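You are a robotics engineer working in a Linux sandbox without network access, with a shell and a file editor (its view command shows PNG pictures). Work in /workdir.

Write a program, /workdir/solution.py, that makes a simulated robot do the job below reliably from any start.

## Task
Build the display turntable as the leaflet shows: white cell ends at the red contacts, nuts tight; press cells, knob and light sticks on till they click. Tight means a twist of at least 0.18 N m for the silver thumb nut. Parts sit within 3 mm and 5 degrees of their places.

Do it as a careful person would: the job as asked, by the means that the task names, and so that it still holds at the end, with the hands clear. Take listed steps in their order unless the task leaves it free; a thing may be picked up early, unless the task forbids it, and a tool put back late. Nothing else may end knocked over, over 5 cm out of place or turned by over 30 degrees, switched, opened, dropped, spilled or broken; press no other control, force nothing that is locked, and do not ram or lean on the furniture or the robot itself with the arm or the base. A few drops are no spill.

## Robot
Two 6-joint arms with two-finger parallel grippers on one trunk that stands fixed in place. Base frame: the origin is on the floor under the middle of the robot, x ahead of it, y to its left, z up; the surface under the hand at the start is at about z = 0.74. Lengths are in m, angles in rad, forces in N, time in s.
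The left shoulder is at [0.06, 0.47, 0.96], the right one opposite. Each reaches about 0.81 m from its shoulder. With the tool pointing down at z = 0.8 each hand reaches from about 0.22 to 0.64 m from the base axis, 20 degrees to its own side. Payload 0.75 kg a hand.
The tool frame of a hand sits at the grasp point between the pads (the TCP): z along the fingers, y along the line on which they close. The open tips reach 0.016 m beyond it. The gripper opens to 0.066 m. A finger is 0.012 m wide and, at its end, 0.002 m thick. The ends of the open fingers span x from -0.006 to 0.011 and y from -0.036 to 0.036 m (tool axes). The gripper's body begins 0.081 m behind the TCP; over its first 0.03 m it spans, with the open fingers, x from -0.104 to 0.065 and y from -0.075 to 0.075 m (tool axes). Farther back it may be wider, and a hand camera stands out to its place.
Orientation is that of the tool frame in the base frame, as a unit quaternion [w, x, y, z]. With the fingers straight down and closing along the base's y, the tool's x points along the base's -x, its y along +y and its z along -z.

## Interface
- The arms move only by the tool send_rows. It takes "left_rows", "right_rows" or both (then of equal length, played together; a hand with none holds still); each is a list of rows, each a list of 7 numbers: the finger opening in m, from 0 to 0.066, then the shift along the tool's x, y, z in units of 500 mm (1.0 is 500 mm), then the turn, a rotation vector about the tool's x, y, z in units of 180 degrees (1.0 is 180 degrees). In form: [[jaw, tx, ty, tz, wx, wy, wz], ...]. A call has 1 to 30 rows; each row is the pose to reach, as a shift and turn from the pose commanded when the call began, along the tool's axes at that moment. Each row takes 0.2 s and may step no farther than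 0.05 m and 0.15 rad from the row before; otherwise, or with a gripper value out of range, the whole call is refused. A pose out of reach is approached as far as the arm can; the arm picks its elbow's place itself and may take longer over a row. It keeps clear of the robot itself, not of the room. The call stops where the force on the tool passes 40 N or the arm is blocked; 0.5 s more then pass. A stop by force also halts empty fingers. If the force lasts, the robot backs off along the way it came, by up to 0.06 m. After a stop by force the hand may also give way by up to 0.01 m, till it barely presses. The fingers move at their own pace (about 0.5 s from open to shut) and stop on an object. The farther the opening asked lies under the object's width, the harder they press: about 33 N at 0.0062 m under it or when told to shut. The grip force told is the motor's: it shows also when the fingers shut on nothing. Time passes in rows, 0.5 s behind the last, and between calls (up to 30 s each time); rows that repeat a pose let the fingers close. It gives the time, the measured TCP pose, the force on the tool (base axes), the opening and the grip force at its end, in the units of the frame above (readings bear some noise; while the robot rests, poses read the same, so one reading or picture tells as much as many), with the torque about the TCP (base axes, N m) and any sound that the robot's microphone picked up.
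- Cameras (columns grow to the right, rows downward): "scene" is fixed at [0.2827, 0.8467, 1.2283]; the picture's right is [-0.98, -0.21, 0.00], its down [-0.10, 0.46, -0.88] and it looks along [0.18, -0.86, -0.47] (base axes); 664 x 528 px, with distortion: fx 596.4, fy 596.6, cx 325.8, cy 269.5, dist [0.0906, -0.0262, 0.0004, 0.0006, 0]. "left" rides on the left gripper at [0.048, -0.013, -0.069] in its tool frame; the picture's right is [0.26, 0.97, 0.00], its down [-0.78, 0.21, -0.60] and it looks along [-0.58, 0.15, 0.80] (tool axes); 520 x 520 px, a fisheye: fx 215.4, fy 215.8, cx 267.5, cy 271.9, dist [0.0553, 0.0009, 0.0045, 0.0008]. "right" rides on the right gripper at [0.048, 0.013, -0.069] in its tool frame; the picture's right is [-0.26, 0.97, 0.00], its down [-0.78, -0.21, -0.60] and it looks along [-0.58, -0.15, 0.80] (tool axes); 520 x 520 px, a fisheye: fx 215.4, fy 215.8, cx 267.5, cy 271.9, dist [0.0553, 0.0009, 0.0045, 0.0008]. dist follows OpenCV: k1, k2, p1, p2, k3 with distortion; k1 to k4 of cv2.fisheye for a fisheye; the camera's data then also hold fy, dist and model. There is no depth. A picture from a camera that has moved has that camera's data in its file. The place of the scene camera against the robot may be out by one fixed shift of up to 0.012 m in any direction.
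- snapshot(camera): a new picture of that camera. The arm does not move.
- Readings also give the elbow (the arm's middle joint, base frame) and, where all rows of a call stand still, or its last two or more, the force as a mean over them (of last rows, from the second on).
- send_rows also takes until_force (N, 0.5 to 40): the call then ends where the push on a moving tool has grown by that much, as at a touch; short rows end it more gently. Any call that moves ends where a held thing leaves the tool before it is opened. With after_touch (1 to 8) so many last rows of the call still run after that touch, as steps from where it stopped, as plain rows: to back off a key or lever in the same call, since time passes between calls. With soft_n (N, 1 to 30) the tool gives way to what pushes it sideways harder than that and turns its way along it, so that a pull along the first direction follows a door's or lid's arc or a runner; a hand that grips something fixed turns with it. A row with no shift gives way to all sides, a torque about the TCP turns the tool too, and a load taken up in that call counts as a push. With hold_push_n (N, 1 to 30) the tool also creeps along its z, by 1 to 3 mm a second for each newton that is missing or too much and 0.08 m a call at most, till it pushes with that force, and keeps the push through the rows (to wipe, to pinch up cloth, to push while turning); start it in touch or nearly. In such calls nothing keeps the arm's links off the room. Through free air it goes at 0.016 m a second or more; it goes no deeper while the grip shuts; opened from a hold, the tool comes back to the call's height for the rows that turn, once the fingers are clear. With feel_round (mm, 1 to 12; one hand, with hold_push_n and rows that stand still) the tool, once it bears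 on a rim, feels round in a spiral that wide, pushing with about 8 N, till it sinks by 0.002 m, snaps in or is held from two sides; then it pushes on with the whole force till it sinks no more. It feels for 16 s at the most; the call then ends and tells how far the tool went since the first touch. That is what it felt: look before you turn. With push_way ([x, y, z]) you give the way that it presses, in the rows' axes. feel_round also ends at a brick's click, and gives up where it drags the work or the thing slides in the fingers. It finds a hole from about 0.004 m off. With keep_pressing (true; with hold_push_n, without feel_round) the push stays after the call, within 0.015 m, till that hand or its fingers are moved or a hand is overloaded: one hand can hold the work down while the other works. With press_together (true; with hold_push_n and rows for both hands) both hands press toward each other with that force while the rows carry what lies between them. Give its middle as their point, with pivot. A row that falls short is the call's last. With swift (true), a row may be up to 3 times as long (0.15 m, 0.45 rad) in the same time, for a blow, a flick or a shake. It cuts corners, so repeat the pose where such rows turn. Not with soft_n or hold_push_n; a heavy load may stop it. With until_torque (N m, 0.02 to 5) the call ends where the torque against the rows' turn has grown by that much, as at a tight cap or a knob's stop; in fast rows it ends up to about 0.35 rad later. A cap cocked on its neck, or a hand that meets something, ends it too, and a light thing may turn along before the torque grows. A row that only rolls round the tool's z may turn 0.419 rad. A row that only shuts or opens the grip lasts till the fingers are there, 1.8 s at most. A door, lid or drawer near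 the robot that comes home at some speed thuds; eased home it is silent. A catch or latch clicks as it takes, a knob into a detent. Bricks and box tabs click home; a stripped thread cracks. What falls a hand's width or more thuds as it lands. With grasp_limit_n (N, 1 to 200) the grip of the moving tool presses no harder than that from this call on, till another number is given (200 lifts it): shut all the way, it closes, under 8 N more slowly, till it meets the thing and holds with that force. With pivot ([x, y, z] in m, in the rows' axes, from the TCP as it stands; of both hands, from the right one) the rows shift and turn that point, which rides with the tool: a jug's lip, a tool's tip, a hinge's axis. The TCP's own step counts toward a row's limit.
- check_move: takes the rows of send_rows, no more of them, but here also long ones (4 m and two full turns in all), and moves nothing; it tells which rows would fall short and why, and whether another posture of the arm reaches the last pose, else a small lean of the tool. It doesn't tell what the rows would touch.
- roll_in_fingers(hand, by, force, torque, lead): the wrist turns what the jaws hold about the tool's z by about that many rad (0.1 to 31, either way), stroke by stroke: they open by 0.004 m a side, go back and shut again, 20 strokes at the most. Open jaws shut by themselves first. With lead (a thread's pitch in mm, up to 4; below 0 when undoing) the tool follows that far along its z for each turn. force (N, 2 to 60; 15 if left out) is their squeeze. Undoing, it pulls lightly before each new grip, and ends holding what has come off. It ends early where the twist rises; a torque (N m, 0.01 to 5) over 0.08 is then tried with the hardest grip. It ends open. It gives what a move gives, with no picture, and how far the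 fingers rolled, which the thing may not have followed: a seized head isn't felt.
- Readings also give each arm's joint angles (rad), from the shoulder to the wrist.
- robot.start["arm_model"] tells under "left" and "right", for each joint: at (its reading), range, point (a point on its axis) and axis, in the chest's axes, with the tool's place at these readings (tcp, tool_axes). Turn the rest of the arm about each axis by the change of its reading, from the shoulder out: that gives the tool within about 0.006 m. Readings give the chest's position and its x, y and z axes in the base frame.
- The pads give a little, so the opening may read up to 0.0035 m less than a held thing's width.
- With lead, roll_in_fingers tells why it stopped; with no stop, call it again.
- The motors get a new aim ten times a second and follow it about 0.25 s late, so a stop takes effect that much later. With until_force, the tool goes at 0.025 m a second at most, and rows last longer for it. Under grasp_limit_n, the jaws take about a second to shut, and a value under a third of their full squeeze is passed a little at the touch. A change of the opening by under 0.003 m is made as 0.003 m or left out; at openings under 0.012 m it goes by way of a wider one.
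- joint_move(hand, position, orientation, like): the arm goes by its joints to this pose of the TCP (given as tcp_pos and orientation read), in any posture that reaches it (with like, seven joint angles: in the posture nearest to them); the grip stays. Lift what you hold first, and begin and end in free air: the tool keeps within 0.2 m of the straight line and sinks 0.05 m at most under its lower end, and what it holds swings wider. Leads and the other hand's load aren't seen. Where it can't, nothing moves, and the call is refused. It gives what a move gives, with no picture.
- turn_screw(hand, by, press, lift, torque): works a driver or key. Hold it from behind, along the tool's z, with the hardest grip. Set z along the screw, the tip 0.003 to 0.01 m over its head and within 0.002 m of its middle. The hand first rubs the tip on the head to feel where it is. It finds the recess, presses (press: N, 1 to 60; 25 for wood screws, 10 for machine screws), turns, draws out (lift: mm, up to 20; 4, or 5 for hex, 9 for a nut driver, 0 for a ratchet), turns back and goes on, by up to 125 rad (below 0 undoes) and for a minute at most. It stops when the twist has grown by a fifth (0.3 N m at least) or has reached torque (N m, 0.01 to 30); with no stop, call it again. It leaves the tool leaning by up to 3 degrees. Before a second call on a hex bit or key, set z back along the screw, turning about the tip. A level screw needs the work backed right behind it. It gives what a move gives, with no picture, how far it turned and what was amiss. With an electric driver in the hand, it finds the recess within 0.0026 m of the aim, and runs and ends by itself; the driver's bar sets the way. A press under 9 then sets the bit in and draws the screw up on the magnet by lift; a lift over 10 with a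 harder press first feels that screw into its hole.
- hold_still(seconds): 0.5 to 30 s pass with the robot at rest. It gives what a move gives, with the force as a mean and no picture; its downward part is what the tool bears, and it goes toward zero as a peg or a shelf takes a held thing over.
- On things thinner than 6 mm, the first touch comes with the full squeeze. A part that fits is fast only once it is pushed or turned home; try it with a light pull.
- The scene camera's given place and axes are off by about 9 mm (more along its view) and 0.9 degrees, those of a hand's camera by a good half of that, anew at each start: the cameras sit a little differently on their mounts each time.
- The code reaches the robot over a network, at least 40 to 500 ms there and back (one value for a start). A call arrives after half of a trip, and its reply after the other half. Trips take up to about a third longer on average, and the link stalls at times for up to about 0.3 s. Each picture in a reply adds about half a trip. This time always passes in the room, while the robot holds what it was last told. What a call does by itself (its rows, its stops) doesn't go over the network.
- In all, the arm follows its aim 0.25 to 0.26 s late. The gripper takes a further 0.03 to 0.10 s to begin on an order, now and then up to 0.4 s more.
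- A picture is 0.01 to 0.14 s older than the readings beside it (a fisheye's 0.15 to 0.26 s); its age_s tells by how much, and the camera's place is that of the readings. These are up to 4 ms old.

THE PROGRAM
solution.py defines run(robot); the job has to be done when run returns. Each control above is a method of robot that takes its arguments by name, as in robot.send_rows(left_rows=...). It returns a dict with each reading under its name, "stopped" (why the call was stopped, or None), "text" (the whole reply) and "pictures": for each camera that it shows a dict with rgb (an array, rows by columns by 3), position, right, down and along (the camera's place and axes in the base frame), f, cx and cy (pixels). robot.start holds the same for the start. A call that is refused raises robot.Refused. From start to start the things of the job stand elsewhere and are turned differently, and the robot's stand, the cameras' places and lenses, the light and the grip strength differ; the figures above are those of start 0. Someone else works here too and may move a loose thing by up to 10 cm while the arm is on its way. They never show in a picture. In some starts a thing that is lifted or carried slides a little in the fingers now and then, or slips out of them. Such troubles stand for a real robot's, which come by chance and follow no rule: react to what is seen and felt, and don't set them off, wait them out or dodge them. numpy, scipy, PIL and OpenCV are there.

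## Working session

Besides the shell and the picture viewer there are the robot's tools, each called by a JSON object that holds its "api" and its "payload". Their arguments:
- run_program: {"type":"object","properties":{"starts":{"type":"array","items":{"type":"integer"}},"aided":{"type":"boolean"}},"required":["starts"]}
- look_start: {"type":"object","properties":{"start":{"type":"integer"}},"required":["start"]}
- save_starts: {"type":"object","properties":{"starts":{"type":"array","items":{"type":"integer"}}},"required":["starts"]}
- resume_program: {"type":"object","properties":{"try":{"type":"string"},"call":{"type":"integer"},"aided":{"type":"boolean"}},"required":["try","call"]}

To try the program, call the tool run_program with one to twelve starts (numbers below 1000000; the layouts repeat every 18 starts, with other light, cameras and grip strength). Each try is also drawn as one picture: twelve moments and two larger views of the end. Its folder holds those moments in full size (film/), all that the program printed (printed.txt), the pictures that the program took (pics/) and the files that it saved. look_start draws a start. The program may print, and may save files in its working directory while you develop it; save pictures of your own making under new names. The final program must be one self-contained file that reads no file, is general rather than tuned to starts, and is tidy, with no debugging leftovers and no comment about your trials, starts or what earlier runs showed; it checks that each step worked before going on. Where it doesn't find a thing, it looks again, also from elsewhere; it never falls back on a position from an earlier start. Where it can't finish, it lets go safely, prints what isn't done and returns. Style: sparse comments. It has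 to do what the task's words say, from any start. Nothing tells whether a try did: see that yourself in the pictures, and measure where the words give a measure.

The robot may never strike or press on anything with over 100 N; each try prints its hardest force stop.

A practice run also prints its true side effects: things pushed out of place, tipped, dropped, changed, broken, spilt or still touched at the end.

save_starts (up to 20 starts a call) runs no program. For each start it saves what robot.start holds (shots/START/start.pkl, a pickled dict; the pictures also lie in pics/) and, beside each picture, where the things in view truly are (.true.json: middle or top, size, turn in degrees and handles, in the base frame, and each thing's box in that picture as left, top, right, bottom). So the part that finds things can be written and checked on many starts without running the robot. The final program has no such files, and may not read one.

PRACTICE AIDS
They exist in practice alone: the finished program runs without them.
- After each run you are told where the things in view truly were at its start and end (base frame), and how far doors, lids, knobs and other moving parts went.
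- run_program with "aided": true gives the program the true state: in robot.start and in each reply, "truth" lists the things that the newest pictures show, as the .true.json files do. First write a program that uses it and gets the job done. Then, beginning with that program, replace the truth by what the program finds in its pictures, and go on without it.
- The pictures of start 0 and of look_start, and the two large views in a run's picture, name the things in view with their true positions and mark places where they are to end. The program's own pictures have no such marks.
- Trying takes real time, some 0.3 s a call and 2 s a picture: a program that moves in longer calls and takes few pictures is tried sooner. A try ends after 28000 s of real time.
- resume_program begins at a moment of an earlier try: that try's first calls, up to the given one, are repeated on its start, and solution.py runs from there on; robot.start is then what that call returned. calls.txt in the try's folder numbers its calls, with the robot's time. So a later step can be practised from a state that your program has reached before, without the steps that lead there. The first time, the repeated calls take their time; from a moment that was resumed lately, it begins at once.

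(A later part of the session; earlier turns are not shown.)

View /tmp/events.png

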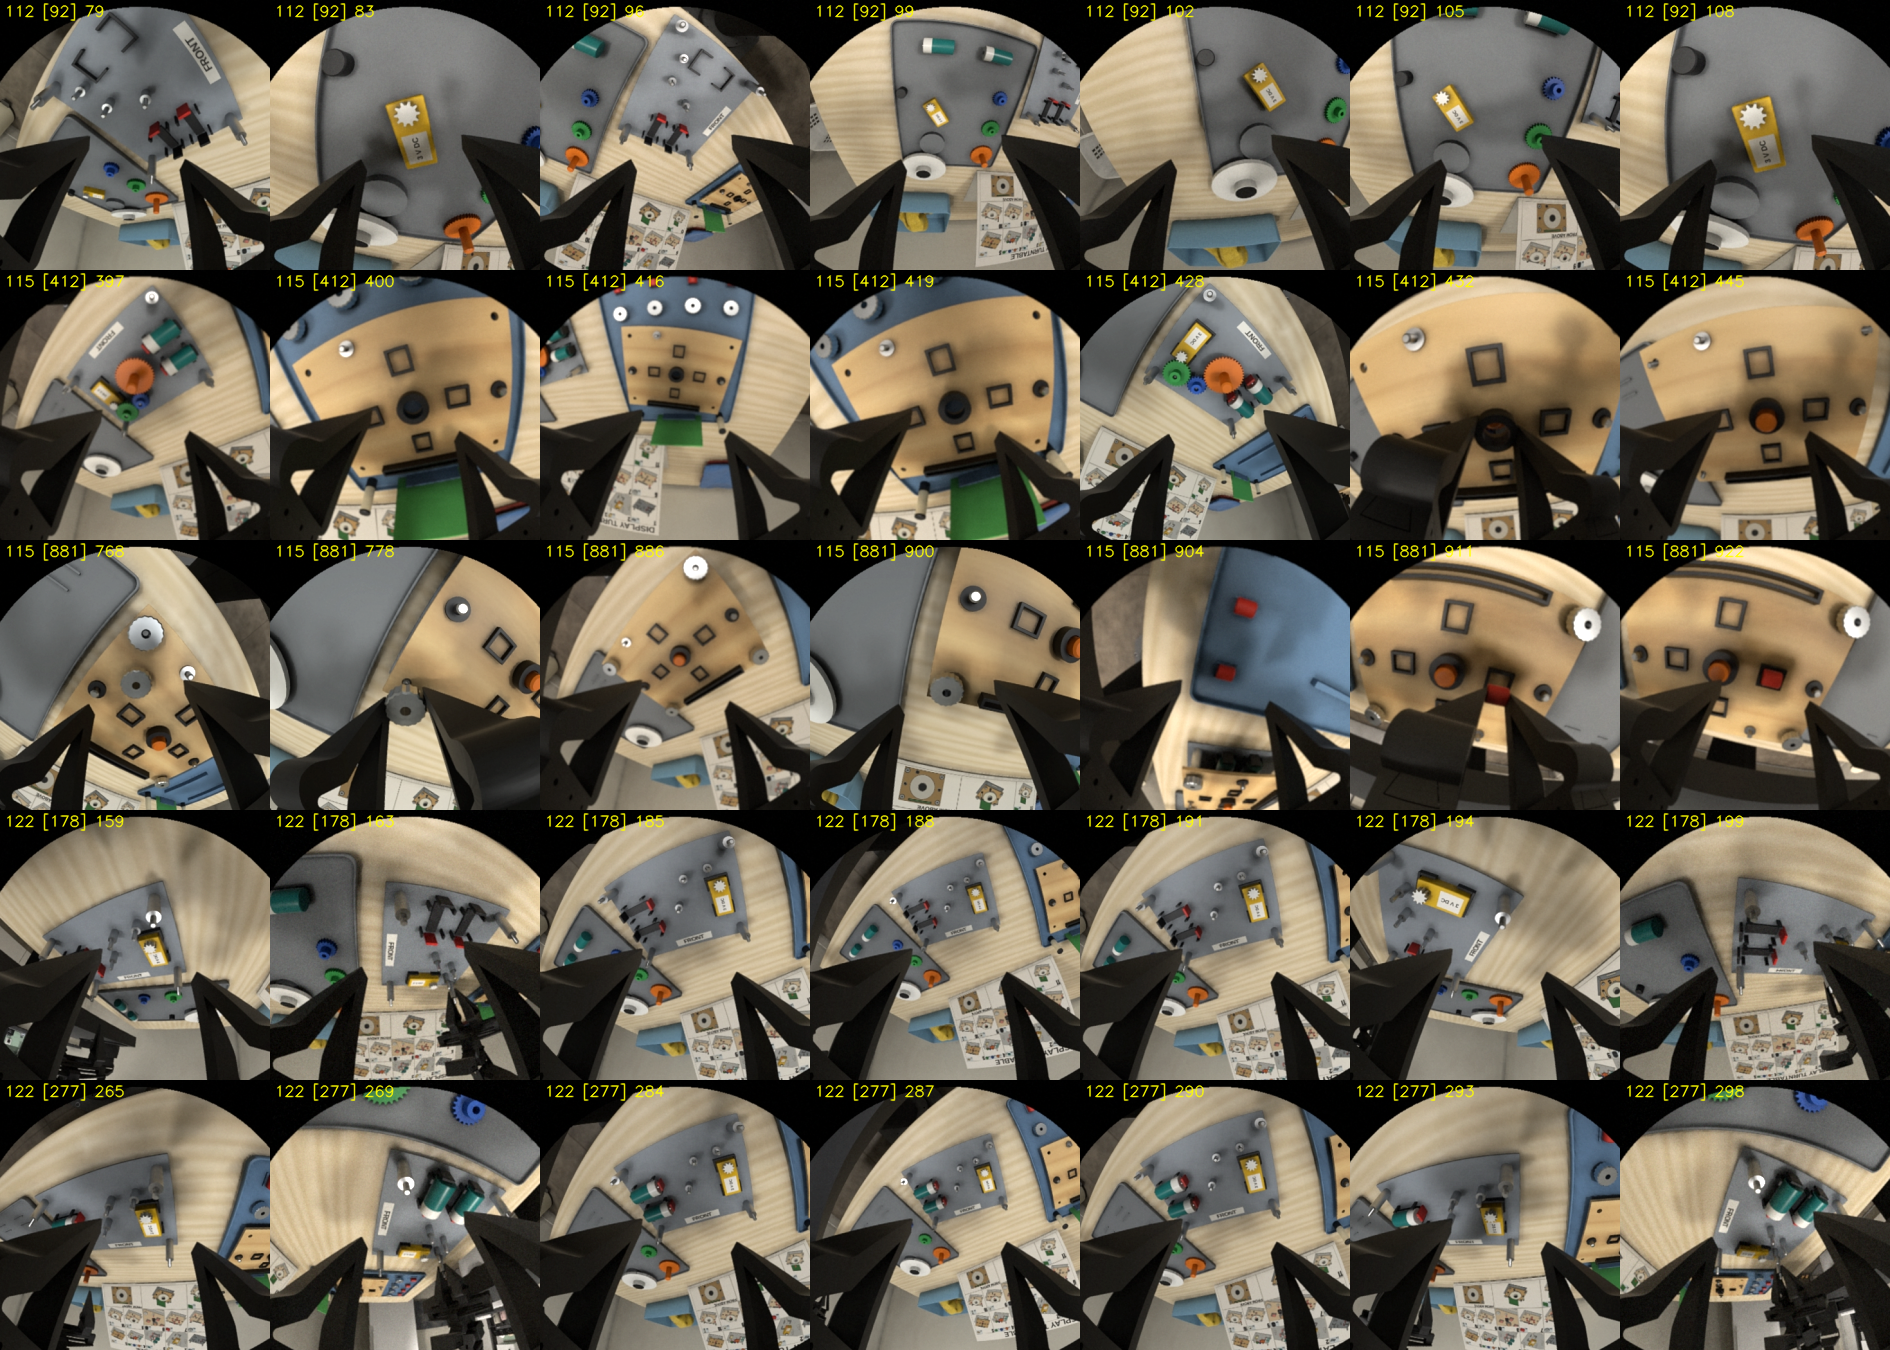

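View /tmp/events2.png

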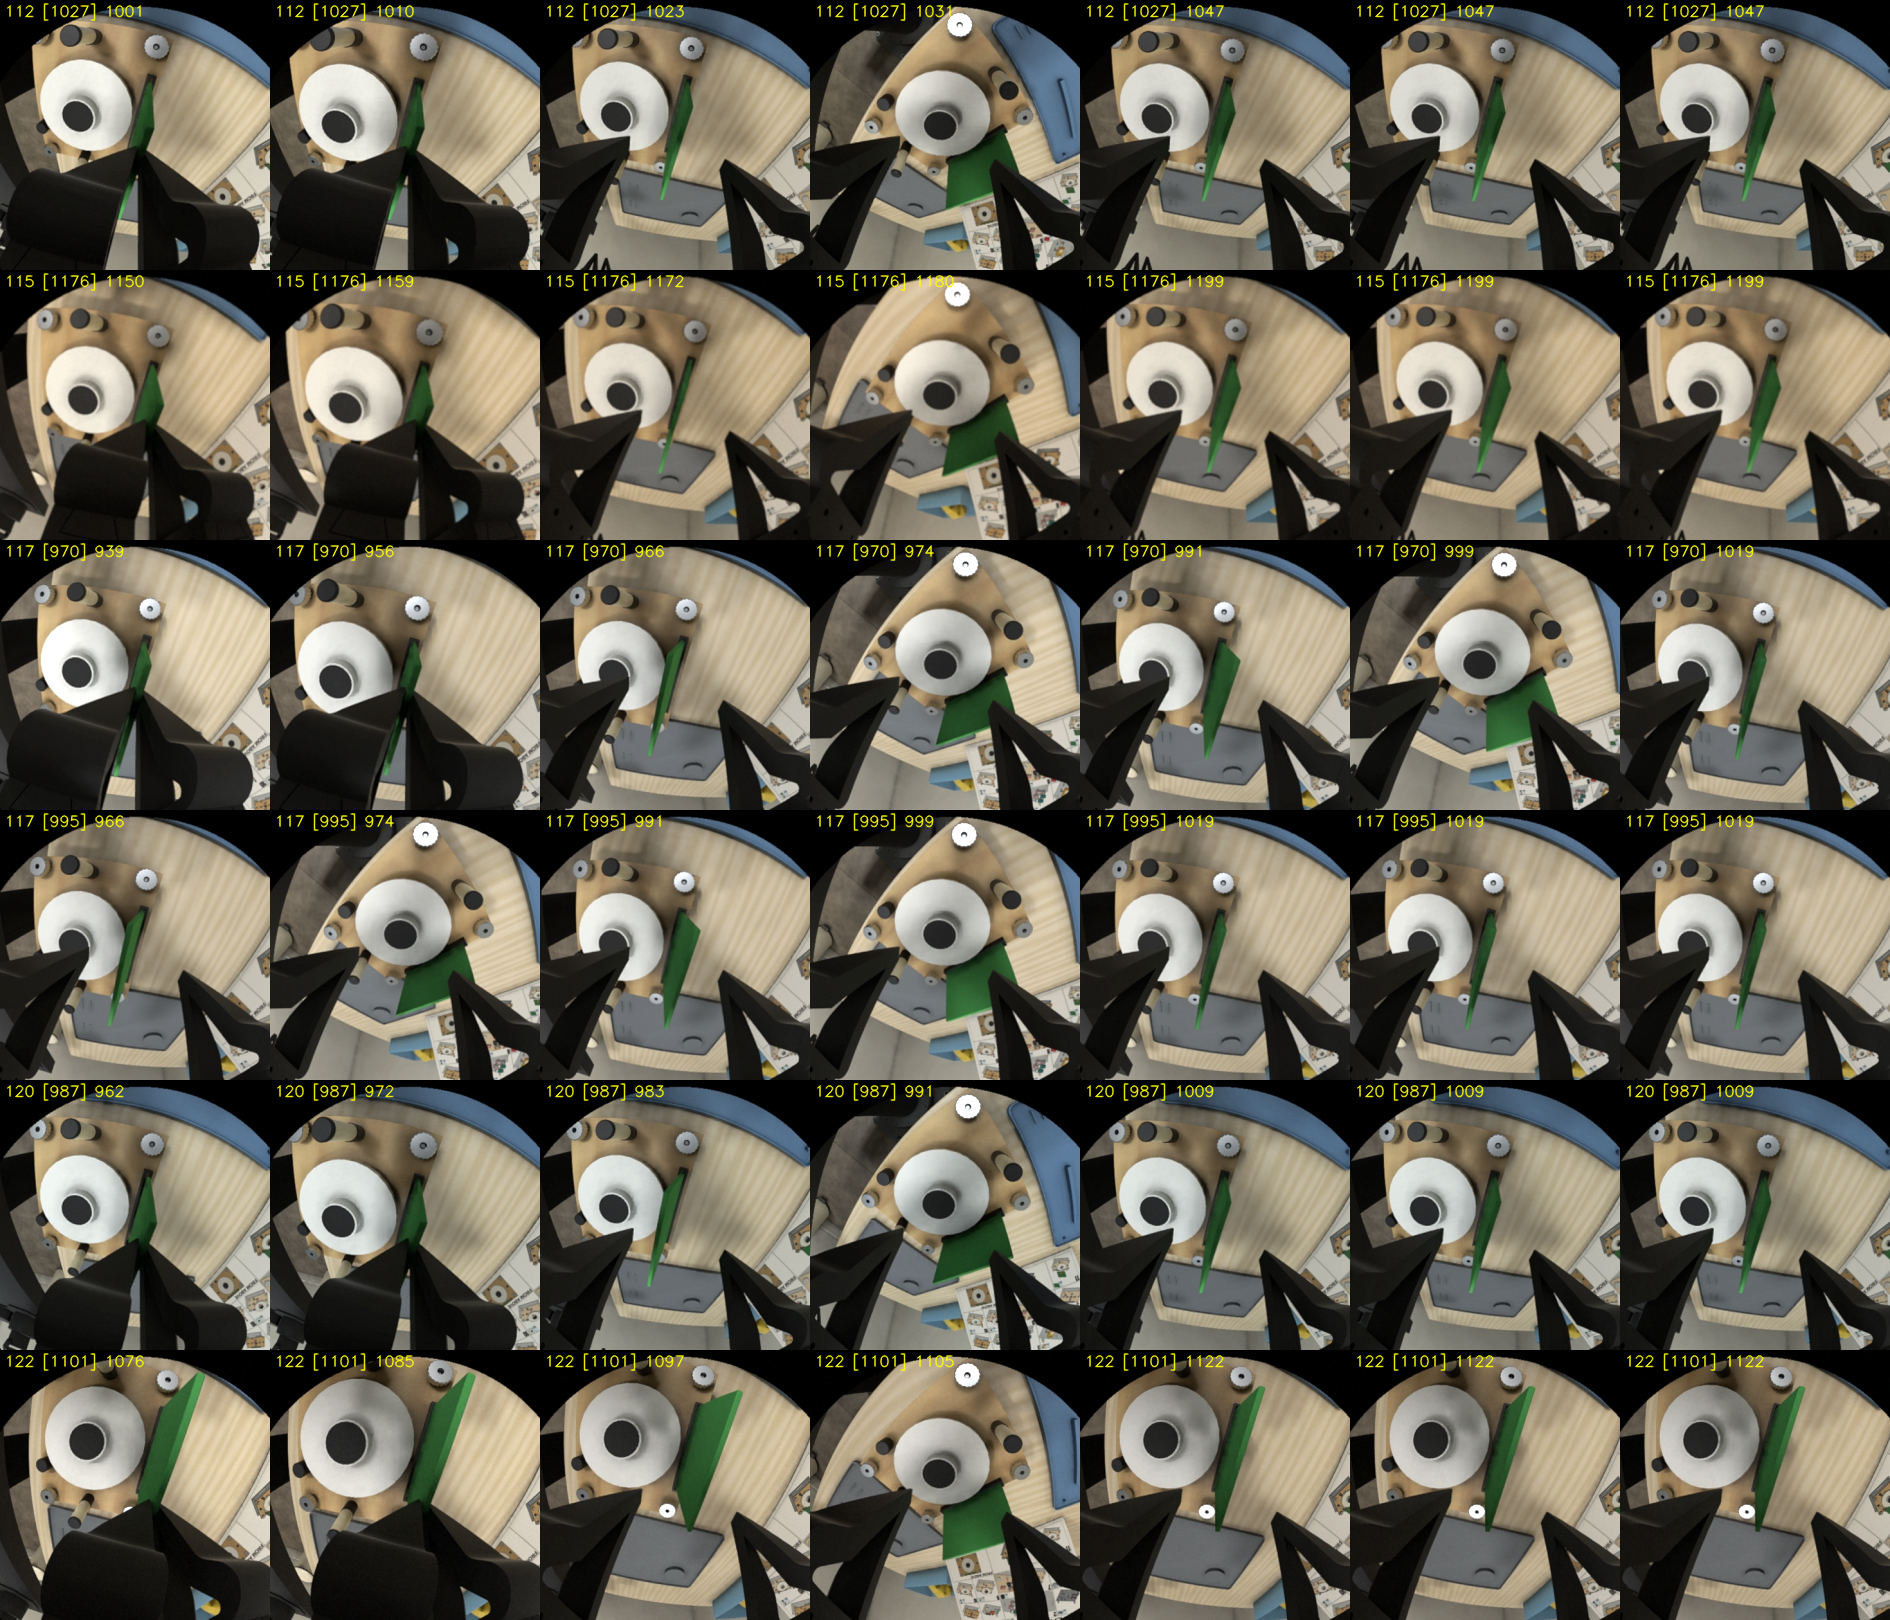

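```bash
cd /workdir; md5sum solution.py runs/063_start112/solution.py runs/063_start123/solution.py; grep -nE "open\(|imread|imwrite|pickle|truth|np\.load|np\.save|time\.sleep|print\(" solution.py; echo; grep -nE "^\s*#|  # " solution.py | head -40; echo; grep -niE "trial|start [0-9]|earlier run|debug|todo" solution.py; grep -nE "^import|^from" solution.py; grep -n "def screw\|def tighten\|TIGHT\|twist" solution.py | head -30
```

```text
0cd2621a870d7a38325b5aa5bc573806  solution.py
0cd2621a870d7a38325b5aa5bc573806  runs/063_start112/solution.py
0cd2621a870d7a38325b5aa5bc573806  runs/063_start123/solution.py
2073:                return print('A nut is down on the deck, but turns in the fingers before the twist has risen.')
2233:            print('The turntable is built.')
2236:            print(f'Giving up: {trouble}. Not fitted: {rest}.')
2246:                print(f'The hands are not clear yet: {fault}.')

32:# ---------------------------------------------------------------- geometry
103:# ---------------------------------------------------------------- the kit (mm)
268:# ---------------------------------------------------------------- vision
450:# ---------------------------------------------------------------- the hand in its own camera
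452:# Corners of a finger in mm: along the tool's x, outward from the pad, along the tool's z.
494:# ---------------------------------------------------------------- arm kinematics
540:# ---------------------------------------------------------------- arm control
747:# ---------------------------------------------------------------- an arm with its camera
813:# ---------------------------------------------------------------- finding things
936:# ---------------------------------------------------------------- finding a part in any pose
1063:# ---------------------------------------------------------------- parts and grips
1147:# Large things come first, as each is looked for in what the earlier ones leave of a picture.
1258:# ---------------------------------------------------------------- the turntable
1317:# ---------------------------------------------------------------- the bench
1603:# ---------------------------------------------------------------- moving the base
1724:# ---------------------------------------------------------------- handling parts
2027:# ---------------------------------------------------------------- the job

1:from functools import cached_property
2:from itertools import product
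4:import cv2
5:import numpy as np
6:from scipy import fft
7:from scipy.optimize import least_squares
8:from scipy.spatial import ConvexHull
9:from scipy.spatial.transform import Rotation
97:def twisted(twist, T):
98:    """Frame T moved by a small twist, turning about its own origin."""
100:    return pose(p + twist[:3] + np.cross(twist[3:], p), rot(twist[3:]) @ T[:3, :3])
294:    def flow(self, X, twists):
295:        """Pixel motion (n x 2 x k) of the points X under each twist."""
296:        step = twists[:3].T + np.cross(twists[3:].T, X[:, None])
367:    def search(self, edges, T, twists):
368:        """Coarse search: the multiple of the twists that lays most edge points on picture edges."""
372:        uv, flow = self.lens.project(X), self.lens.flow(X, twists)
413:    def fit(self, outline, T, twists):
414:        """Moves T within the twists until outline(T) lies on the picture's edges."""
415:        start, z, miss = T, np.zeros(twists.shape[1]), Fit(T, 0.0, 0)
419:        if np.median(norm(norm(self.lens.flow(apply(T, edges.points), twists)))) > 2.5:
420:            z = self.search(edges, T, twists)
422:            T = twisted(twists @ z, start)
429:            J = np.einsum('na,nak->nk', edges.normals, self.lens.flow(X, twists))
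437:        return Fit(twisted(twists @ z, start), score, len(edges))
439:    def fit_body(self, body, T, twists, others=()):
440:        return self.fit(lambda at: self.edges(body, at, others), T, twists)
2040:        self.hold, self.fast, self.angle, self.twists = None, False, 0, []
2048:    def screw(self, task):
2050:        hand, twists = task.hand, task.twists
2059:                rise = np.array(twists[-3:]) - np.median(twists[:7]) if twists else np.zeros(1)
2067:                twists.append(hand.torque[2])
2073:                return print('A nut is down on the deck, but turns in the fingers before the twist has risen.')
2122:        task.hold, task.angle, task.twists = self.held[2], 6.25 * TURN - abs(hand.q[5] - hand.joints(T)[5]), []
```

```bash
cd /workdir; sed -n 2027,2250p solution.py; cat runs/063_start1*/printed.txt | sort | uniq -c
```

```text
# ---------------------------------------------------------------- the job

TURN, PITCH = 2 * np.pi, 1 * MM
SLOT_POSES = [pose(R=rot([lean * DEG, 0, 0])) for lean in (0, -3.5, 3.5, -7, 7)]
SLOT_POSES += [pose(np.array([-5 * way, 0, 4.7]) * MM, rot_y(5 * way * DEG)) for way in SIDES]
STANCES = {0: STEPS[:1], 1: STEPS[1:3], 2: STEPS[2:3], 3: STEPS[3:]}


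class Task:
    """One step of the leaflet and how far it has come."""

    def __init__(self, kind, at):
        self.kind, self.part, self.at, self.hand = kind, PARTS[kind], at, None
        self.hold, self.fast, self.angle, self.twists = None, False, 0, []


class Builder(Handler):
    def __init__(self, robot):
        super().__init__(robot)
        self.faults = Trouble, robot.Refused, ValueError, IndexError

    def screw(self, task):
        """Turns the held nut until it is tight. Near the end it goes in small steps, lest the nut be wrung out of the fingers."""
        hand, twists = task.hand, task.twists
        first, last = 2.0 * hand.sign, -ROLL_LIMIT * hand.sign
        hand.bear(3)
        centre, aim = (hand.tool @ inv(self.held[2]))[:3, 3], hand.aim
        floor = (self.rig.T @ task.at @ task.part.grips[0])[2, 3] + 1 * MM
        while True:
            while True:
                side, before = hand.tool[:3, 1], hand.q[5]
                centre = centre + side * (side @ (hand.tool[:3, 3] - centre))
                rise = np.array(twists[-3:]) - np.median(twists[:7]) if twists else np.zeros(1)
                if rise[-1] > 0.27 or rise.min() > 0.2:
                    return
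                if abs(last - hand.aim[5]) < 0.05:
                    break
                step = max(task.angle - 0.5 * TURN, 0.3 if rise[-1] < 0.08 else 0.15)
                hand.roll(hand.aim[5] - hand.sign * min(step, abs(last - hand.aim[5])), aim)
                task.angle -= abs(hand.q[5] - before)
                twists.append(hand.torque[2])
            overdue = task.angle < -3 * TURN
            if (overdue or norm((hand.tool[:3, 3] - centre)[:2]) > 6 * MM) and not self.caught(hand):
                task.hold = None
                raise Trouble('the nut is not on its post')
            if overdue:
                return print('A nut is down on the deck, but turns in the fingers before the twist has risen.')
            centre[2] = floor + max(task.angle, 0) / TURN * PITCH
            hand.set_jaw(0.034)
            hand.roll(first, hand.slack())
            hand.settle(hand.aimed(centre, 0, -hand.sign * first), 0.8 * MM, 3)
            hand.set_jaw(0)
            if not task.part.fills(hand.width):
                raise Trouble('the nut has left the fingers')
            aim = hand.slack()

    def prepare(self):
        if len(self.rig.built) in STANCES:
            self.arrange(STANCES[len(self.rig.built)])

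    def covered(self, task):
        """Whether a large part that is not in hand may be hiding the base."""
        away = any(norm((T - self.rig.T)[:2, 3]) > 0.15 for T in self.places('deck'))
        return task.part.body.size > 0.06 and not self.held and (self.astray or task.kind == 'deck' and not away)

    def takers(self, task):
        """The hands that may fit the part, the better one first. A nut has to be turned by one that stands upright."""
        hands = self.preferred(task.part)
        return [min(hands, key=lambda hand: max(span(hand, self.rig.T @ task.at), 0.575))] if task.kind == 'nut' else hands

    def retrieve(self, task):
        """Brings the base back if it has strayed from its stance, or so far that the seat is out of reach."""
        done, part = len(self.rig.built), task.part
        if norm(self.rig.T[:2, 3] - self.berth) > 0.03:
            self.arrange(STANCES.get(done, STEPS[done:]))
        hand, target = self.takers(task)[0], self.rig.T @ task.at
        if all(strain(hand, target @ twin @ hold, part.entry + 0.012) == np.inf for hold in part.grips for twin in part.twins):
            self.arrange([(task.kind, task.at)])

    def take(self, task):
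        task.hand = None
        covered = task.kind == 'deck' and self.covered(task)
        if task.kind == 'deck' and not covered:
            self.relocate()
        if not self.covered(task):
            self.retrieve(task)
        task.at = self.fetch(task.kind, task.at, self.takers(task), task.part.grips)
        task.hand = self.held[0]
        if covered:
            self.relocate()

    def insert(self, task):
        hand = task.hand
        hand.clicked = task.fast = False
        T = self.lower(task.at)
        task.hold, task.angle, task.twists = self.held[2], 6.25 * TURN - abs(hand.q[5] - hand.joints(T)[5]), []

    def fasten(self, task):
        """Brings a part that is in its seat home, and lets it go."""
        hand, part, nut = task.hand, task.part, task.kind == 'nut'
        if nut and not self.held:
            self.retrieve(task)
        T = self.rig.T @ task.at
        if not self.held:
            self.hover(hand, T @ task.hold, 0.035)
            if not self.grasp(hand, part, lifted(T, max(task.angle, 0) / TURN * PITCH * nut), task.hold):
                task.hold, self.last_seen, self.astray = None, T[:3, 3], True
                raise Trouble(f'the {part.name} has left its seat')
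            if not nut:
                self.seat(hand, part, T @ task.hold)
        if nut:
            self.screw(task)
        self.release(hand, part)
        if part.click and not (hand.clicked or part.tall):
            corners = apply(T, part.body.corners())
            self.press(hand, np.r_[corners[:, :2].mean(0), corners[:, 2].max()])
        task.fast = hand.clicked or not part.click

    def sighted(self, task, view):
        """Where a view shows the part against its seat, or None."""
        body = task.part.body
        if body is BACKDROP:
            starts, shift = SLOT_POSES, [2.5, 1, 1.5]
        else:
            starts, shift = [np.eye(4)], [1.5, 1.5, 2]
            self.rig.see(view, others=[(body, self.rig.T @ task.at)])
        T = self.rig.T @ task.at
        fits = [locate(view, body, T @ start, shift, [1.5, 1.5, 1], self.scene(), T[:3, :3]) for start in starts]
        found = max(fits, key=lambda found: found.score * found.count ** 0.5)
        return found.T if found.score > 0.4 else None

    def sits(self, task):
        """Whether the part is seen in its place. One that only leans or stands high is gripped again, any other is fetched anew."""
        hand, seen = task.hand, None
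        for spin in (None, 0.8, -0.8):
            view = hand.look() if spin is None else self.watch(hand, (self.rig.T @ task.at)[:3, 3], 0.2, 0.3, spin)
            seen, T = self.sighted(task, view), self.rig.T @ task.at
            if seen is not None:
                off, axis = seen[:3, 3] - T[:3, 3], (inv(T) @ seen)[:3, 2]
                if norm(off[:2]) < 3 * MM and off[2] < 3.5 * MM and norm(axis[:2]) < (2.4 if task.kind == 'backdrop' else 5) * DEG:
                    return True
                if task.kind == 'backdrop' and norm(off) < 4 * MM and abs(axis[0]) < 1.5 * DEG:
                    task.fast = False
                    return False
        if task.kind == 'nut':
            task.fast = seen is None
            return task.fast
        task.hold, task.fast, self.last_seen, self.astray = None, False, T[:3, 3], seen is None
        self.loose[:0] = [(task.kind, seen)] * (seen is not None)
        return False

    def install(self, task):
        if task.hold is None:
            if not self.held:
                self.take(task)
            self.insert(task)
        if not task.fast:
            self.fasten(task)
        if not (task.hand.clicked and task.part.click or self.sits(task) and task.fast):
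            raise Trouble(f'the {task.part.name} is not home yet')
        self.rig.built.append((task.kind, task.at))

    def free_hands(self, task, keep=False):
        """Brings the hands into free air. A part on its way to its seat may be kept, any other is put back."""
        if self.held:
            hand, part, hold = self.held
            if hand is task.hand and hand.clicked and part.click:
                task.hold = hold
            if task.hold is not None or not part.fills(hand.width):
                self.last_seen, self.held, self.astray = hand.tool[:3, 3], None, task.hold is None
        busy = [hand for hand in self.hands.values() if hand.side in self.out]
        empty = [hand for hand in busy if not (self.held and self.held[0] is hand)]
        if empty:
            play({hand: hand.ramp(hand.aim, hand.slack(), 0.04) for hand in empty})
            set_jaws({hand: hand.width + 0.012 for hand in empty})
        for hand in busy:
            hand.rise(max(TABLE_Z + 0.11 - hand.tool[2, 3], 0.025))
            hand.jump(hand.slack())
        if empty:
            set_jaws(dict.fromkeys(empty, OPEN))
        if self.held and not (keep and self.held[0] is task.hand):
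            self.set_down(*self.source)

    def persist(self, step, task):
        """Tries a step again and again, as long as there is hope."""
        tries, last = 0, None
        while tries < (16 if task.kind == 'backdrop' else 8):
            try:
                if tries:
                    self.free_hands(task, (tries % 4 or task.kind == 'backdrop') and not (tries > 1 and isinstance(last, Afar)))
                    if self.front and not (task.fast or self.covered(task)):
                        self.relocate()
                return step()
            except self.faults as fault:
                tries, last = tries + (4 if isinstance(fault, Lost) else 1), fault
        raise Trouble(last)

    def build(self):
        task = Task(*STEPS[0])
        try:
            if not self.front:
                self.persist(self.explore, task)
            for step in STEPS[len(self.rig.built):]:
                task = Task(*step)
                self.persist(self.prepare, task)
                self.persist(lambda: self.install(task), task)
            print('The turntable is built.')
        except Trouble as trouble:
            rest = ', '.join(PARTS[kind].name for kind, _ in STEPS[len(self.rig.built):])
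            print(f'Giving up: {trouble}. Not fitted: {rest}.')
        self.withdraw(task)

    def withdraw(self, task):
        for tries in range(3):
            try:
                if tries or len(self.rig.built) < len(STEPS):
                    self.free_hands(task)
                return self.park(*self.hands.values())
            except self.faults as fault:
                print(f'The hands are not clear yet: {fault}.')


def run(robot):
    Builder(robot).build()
     12 The turntable is built.
```

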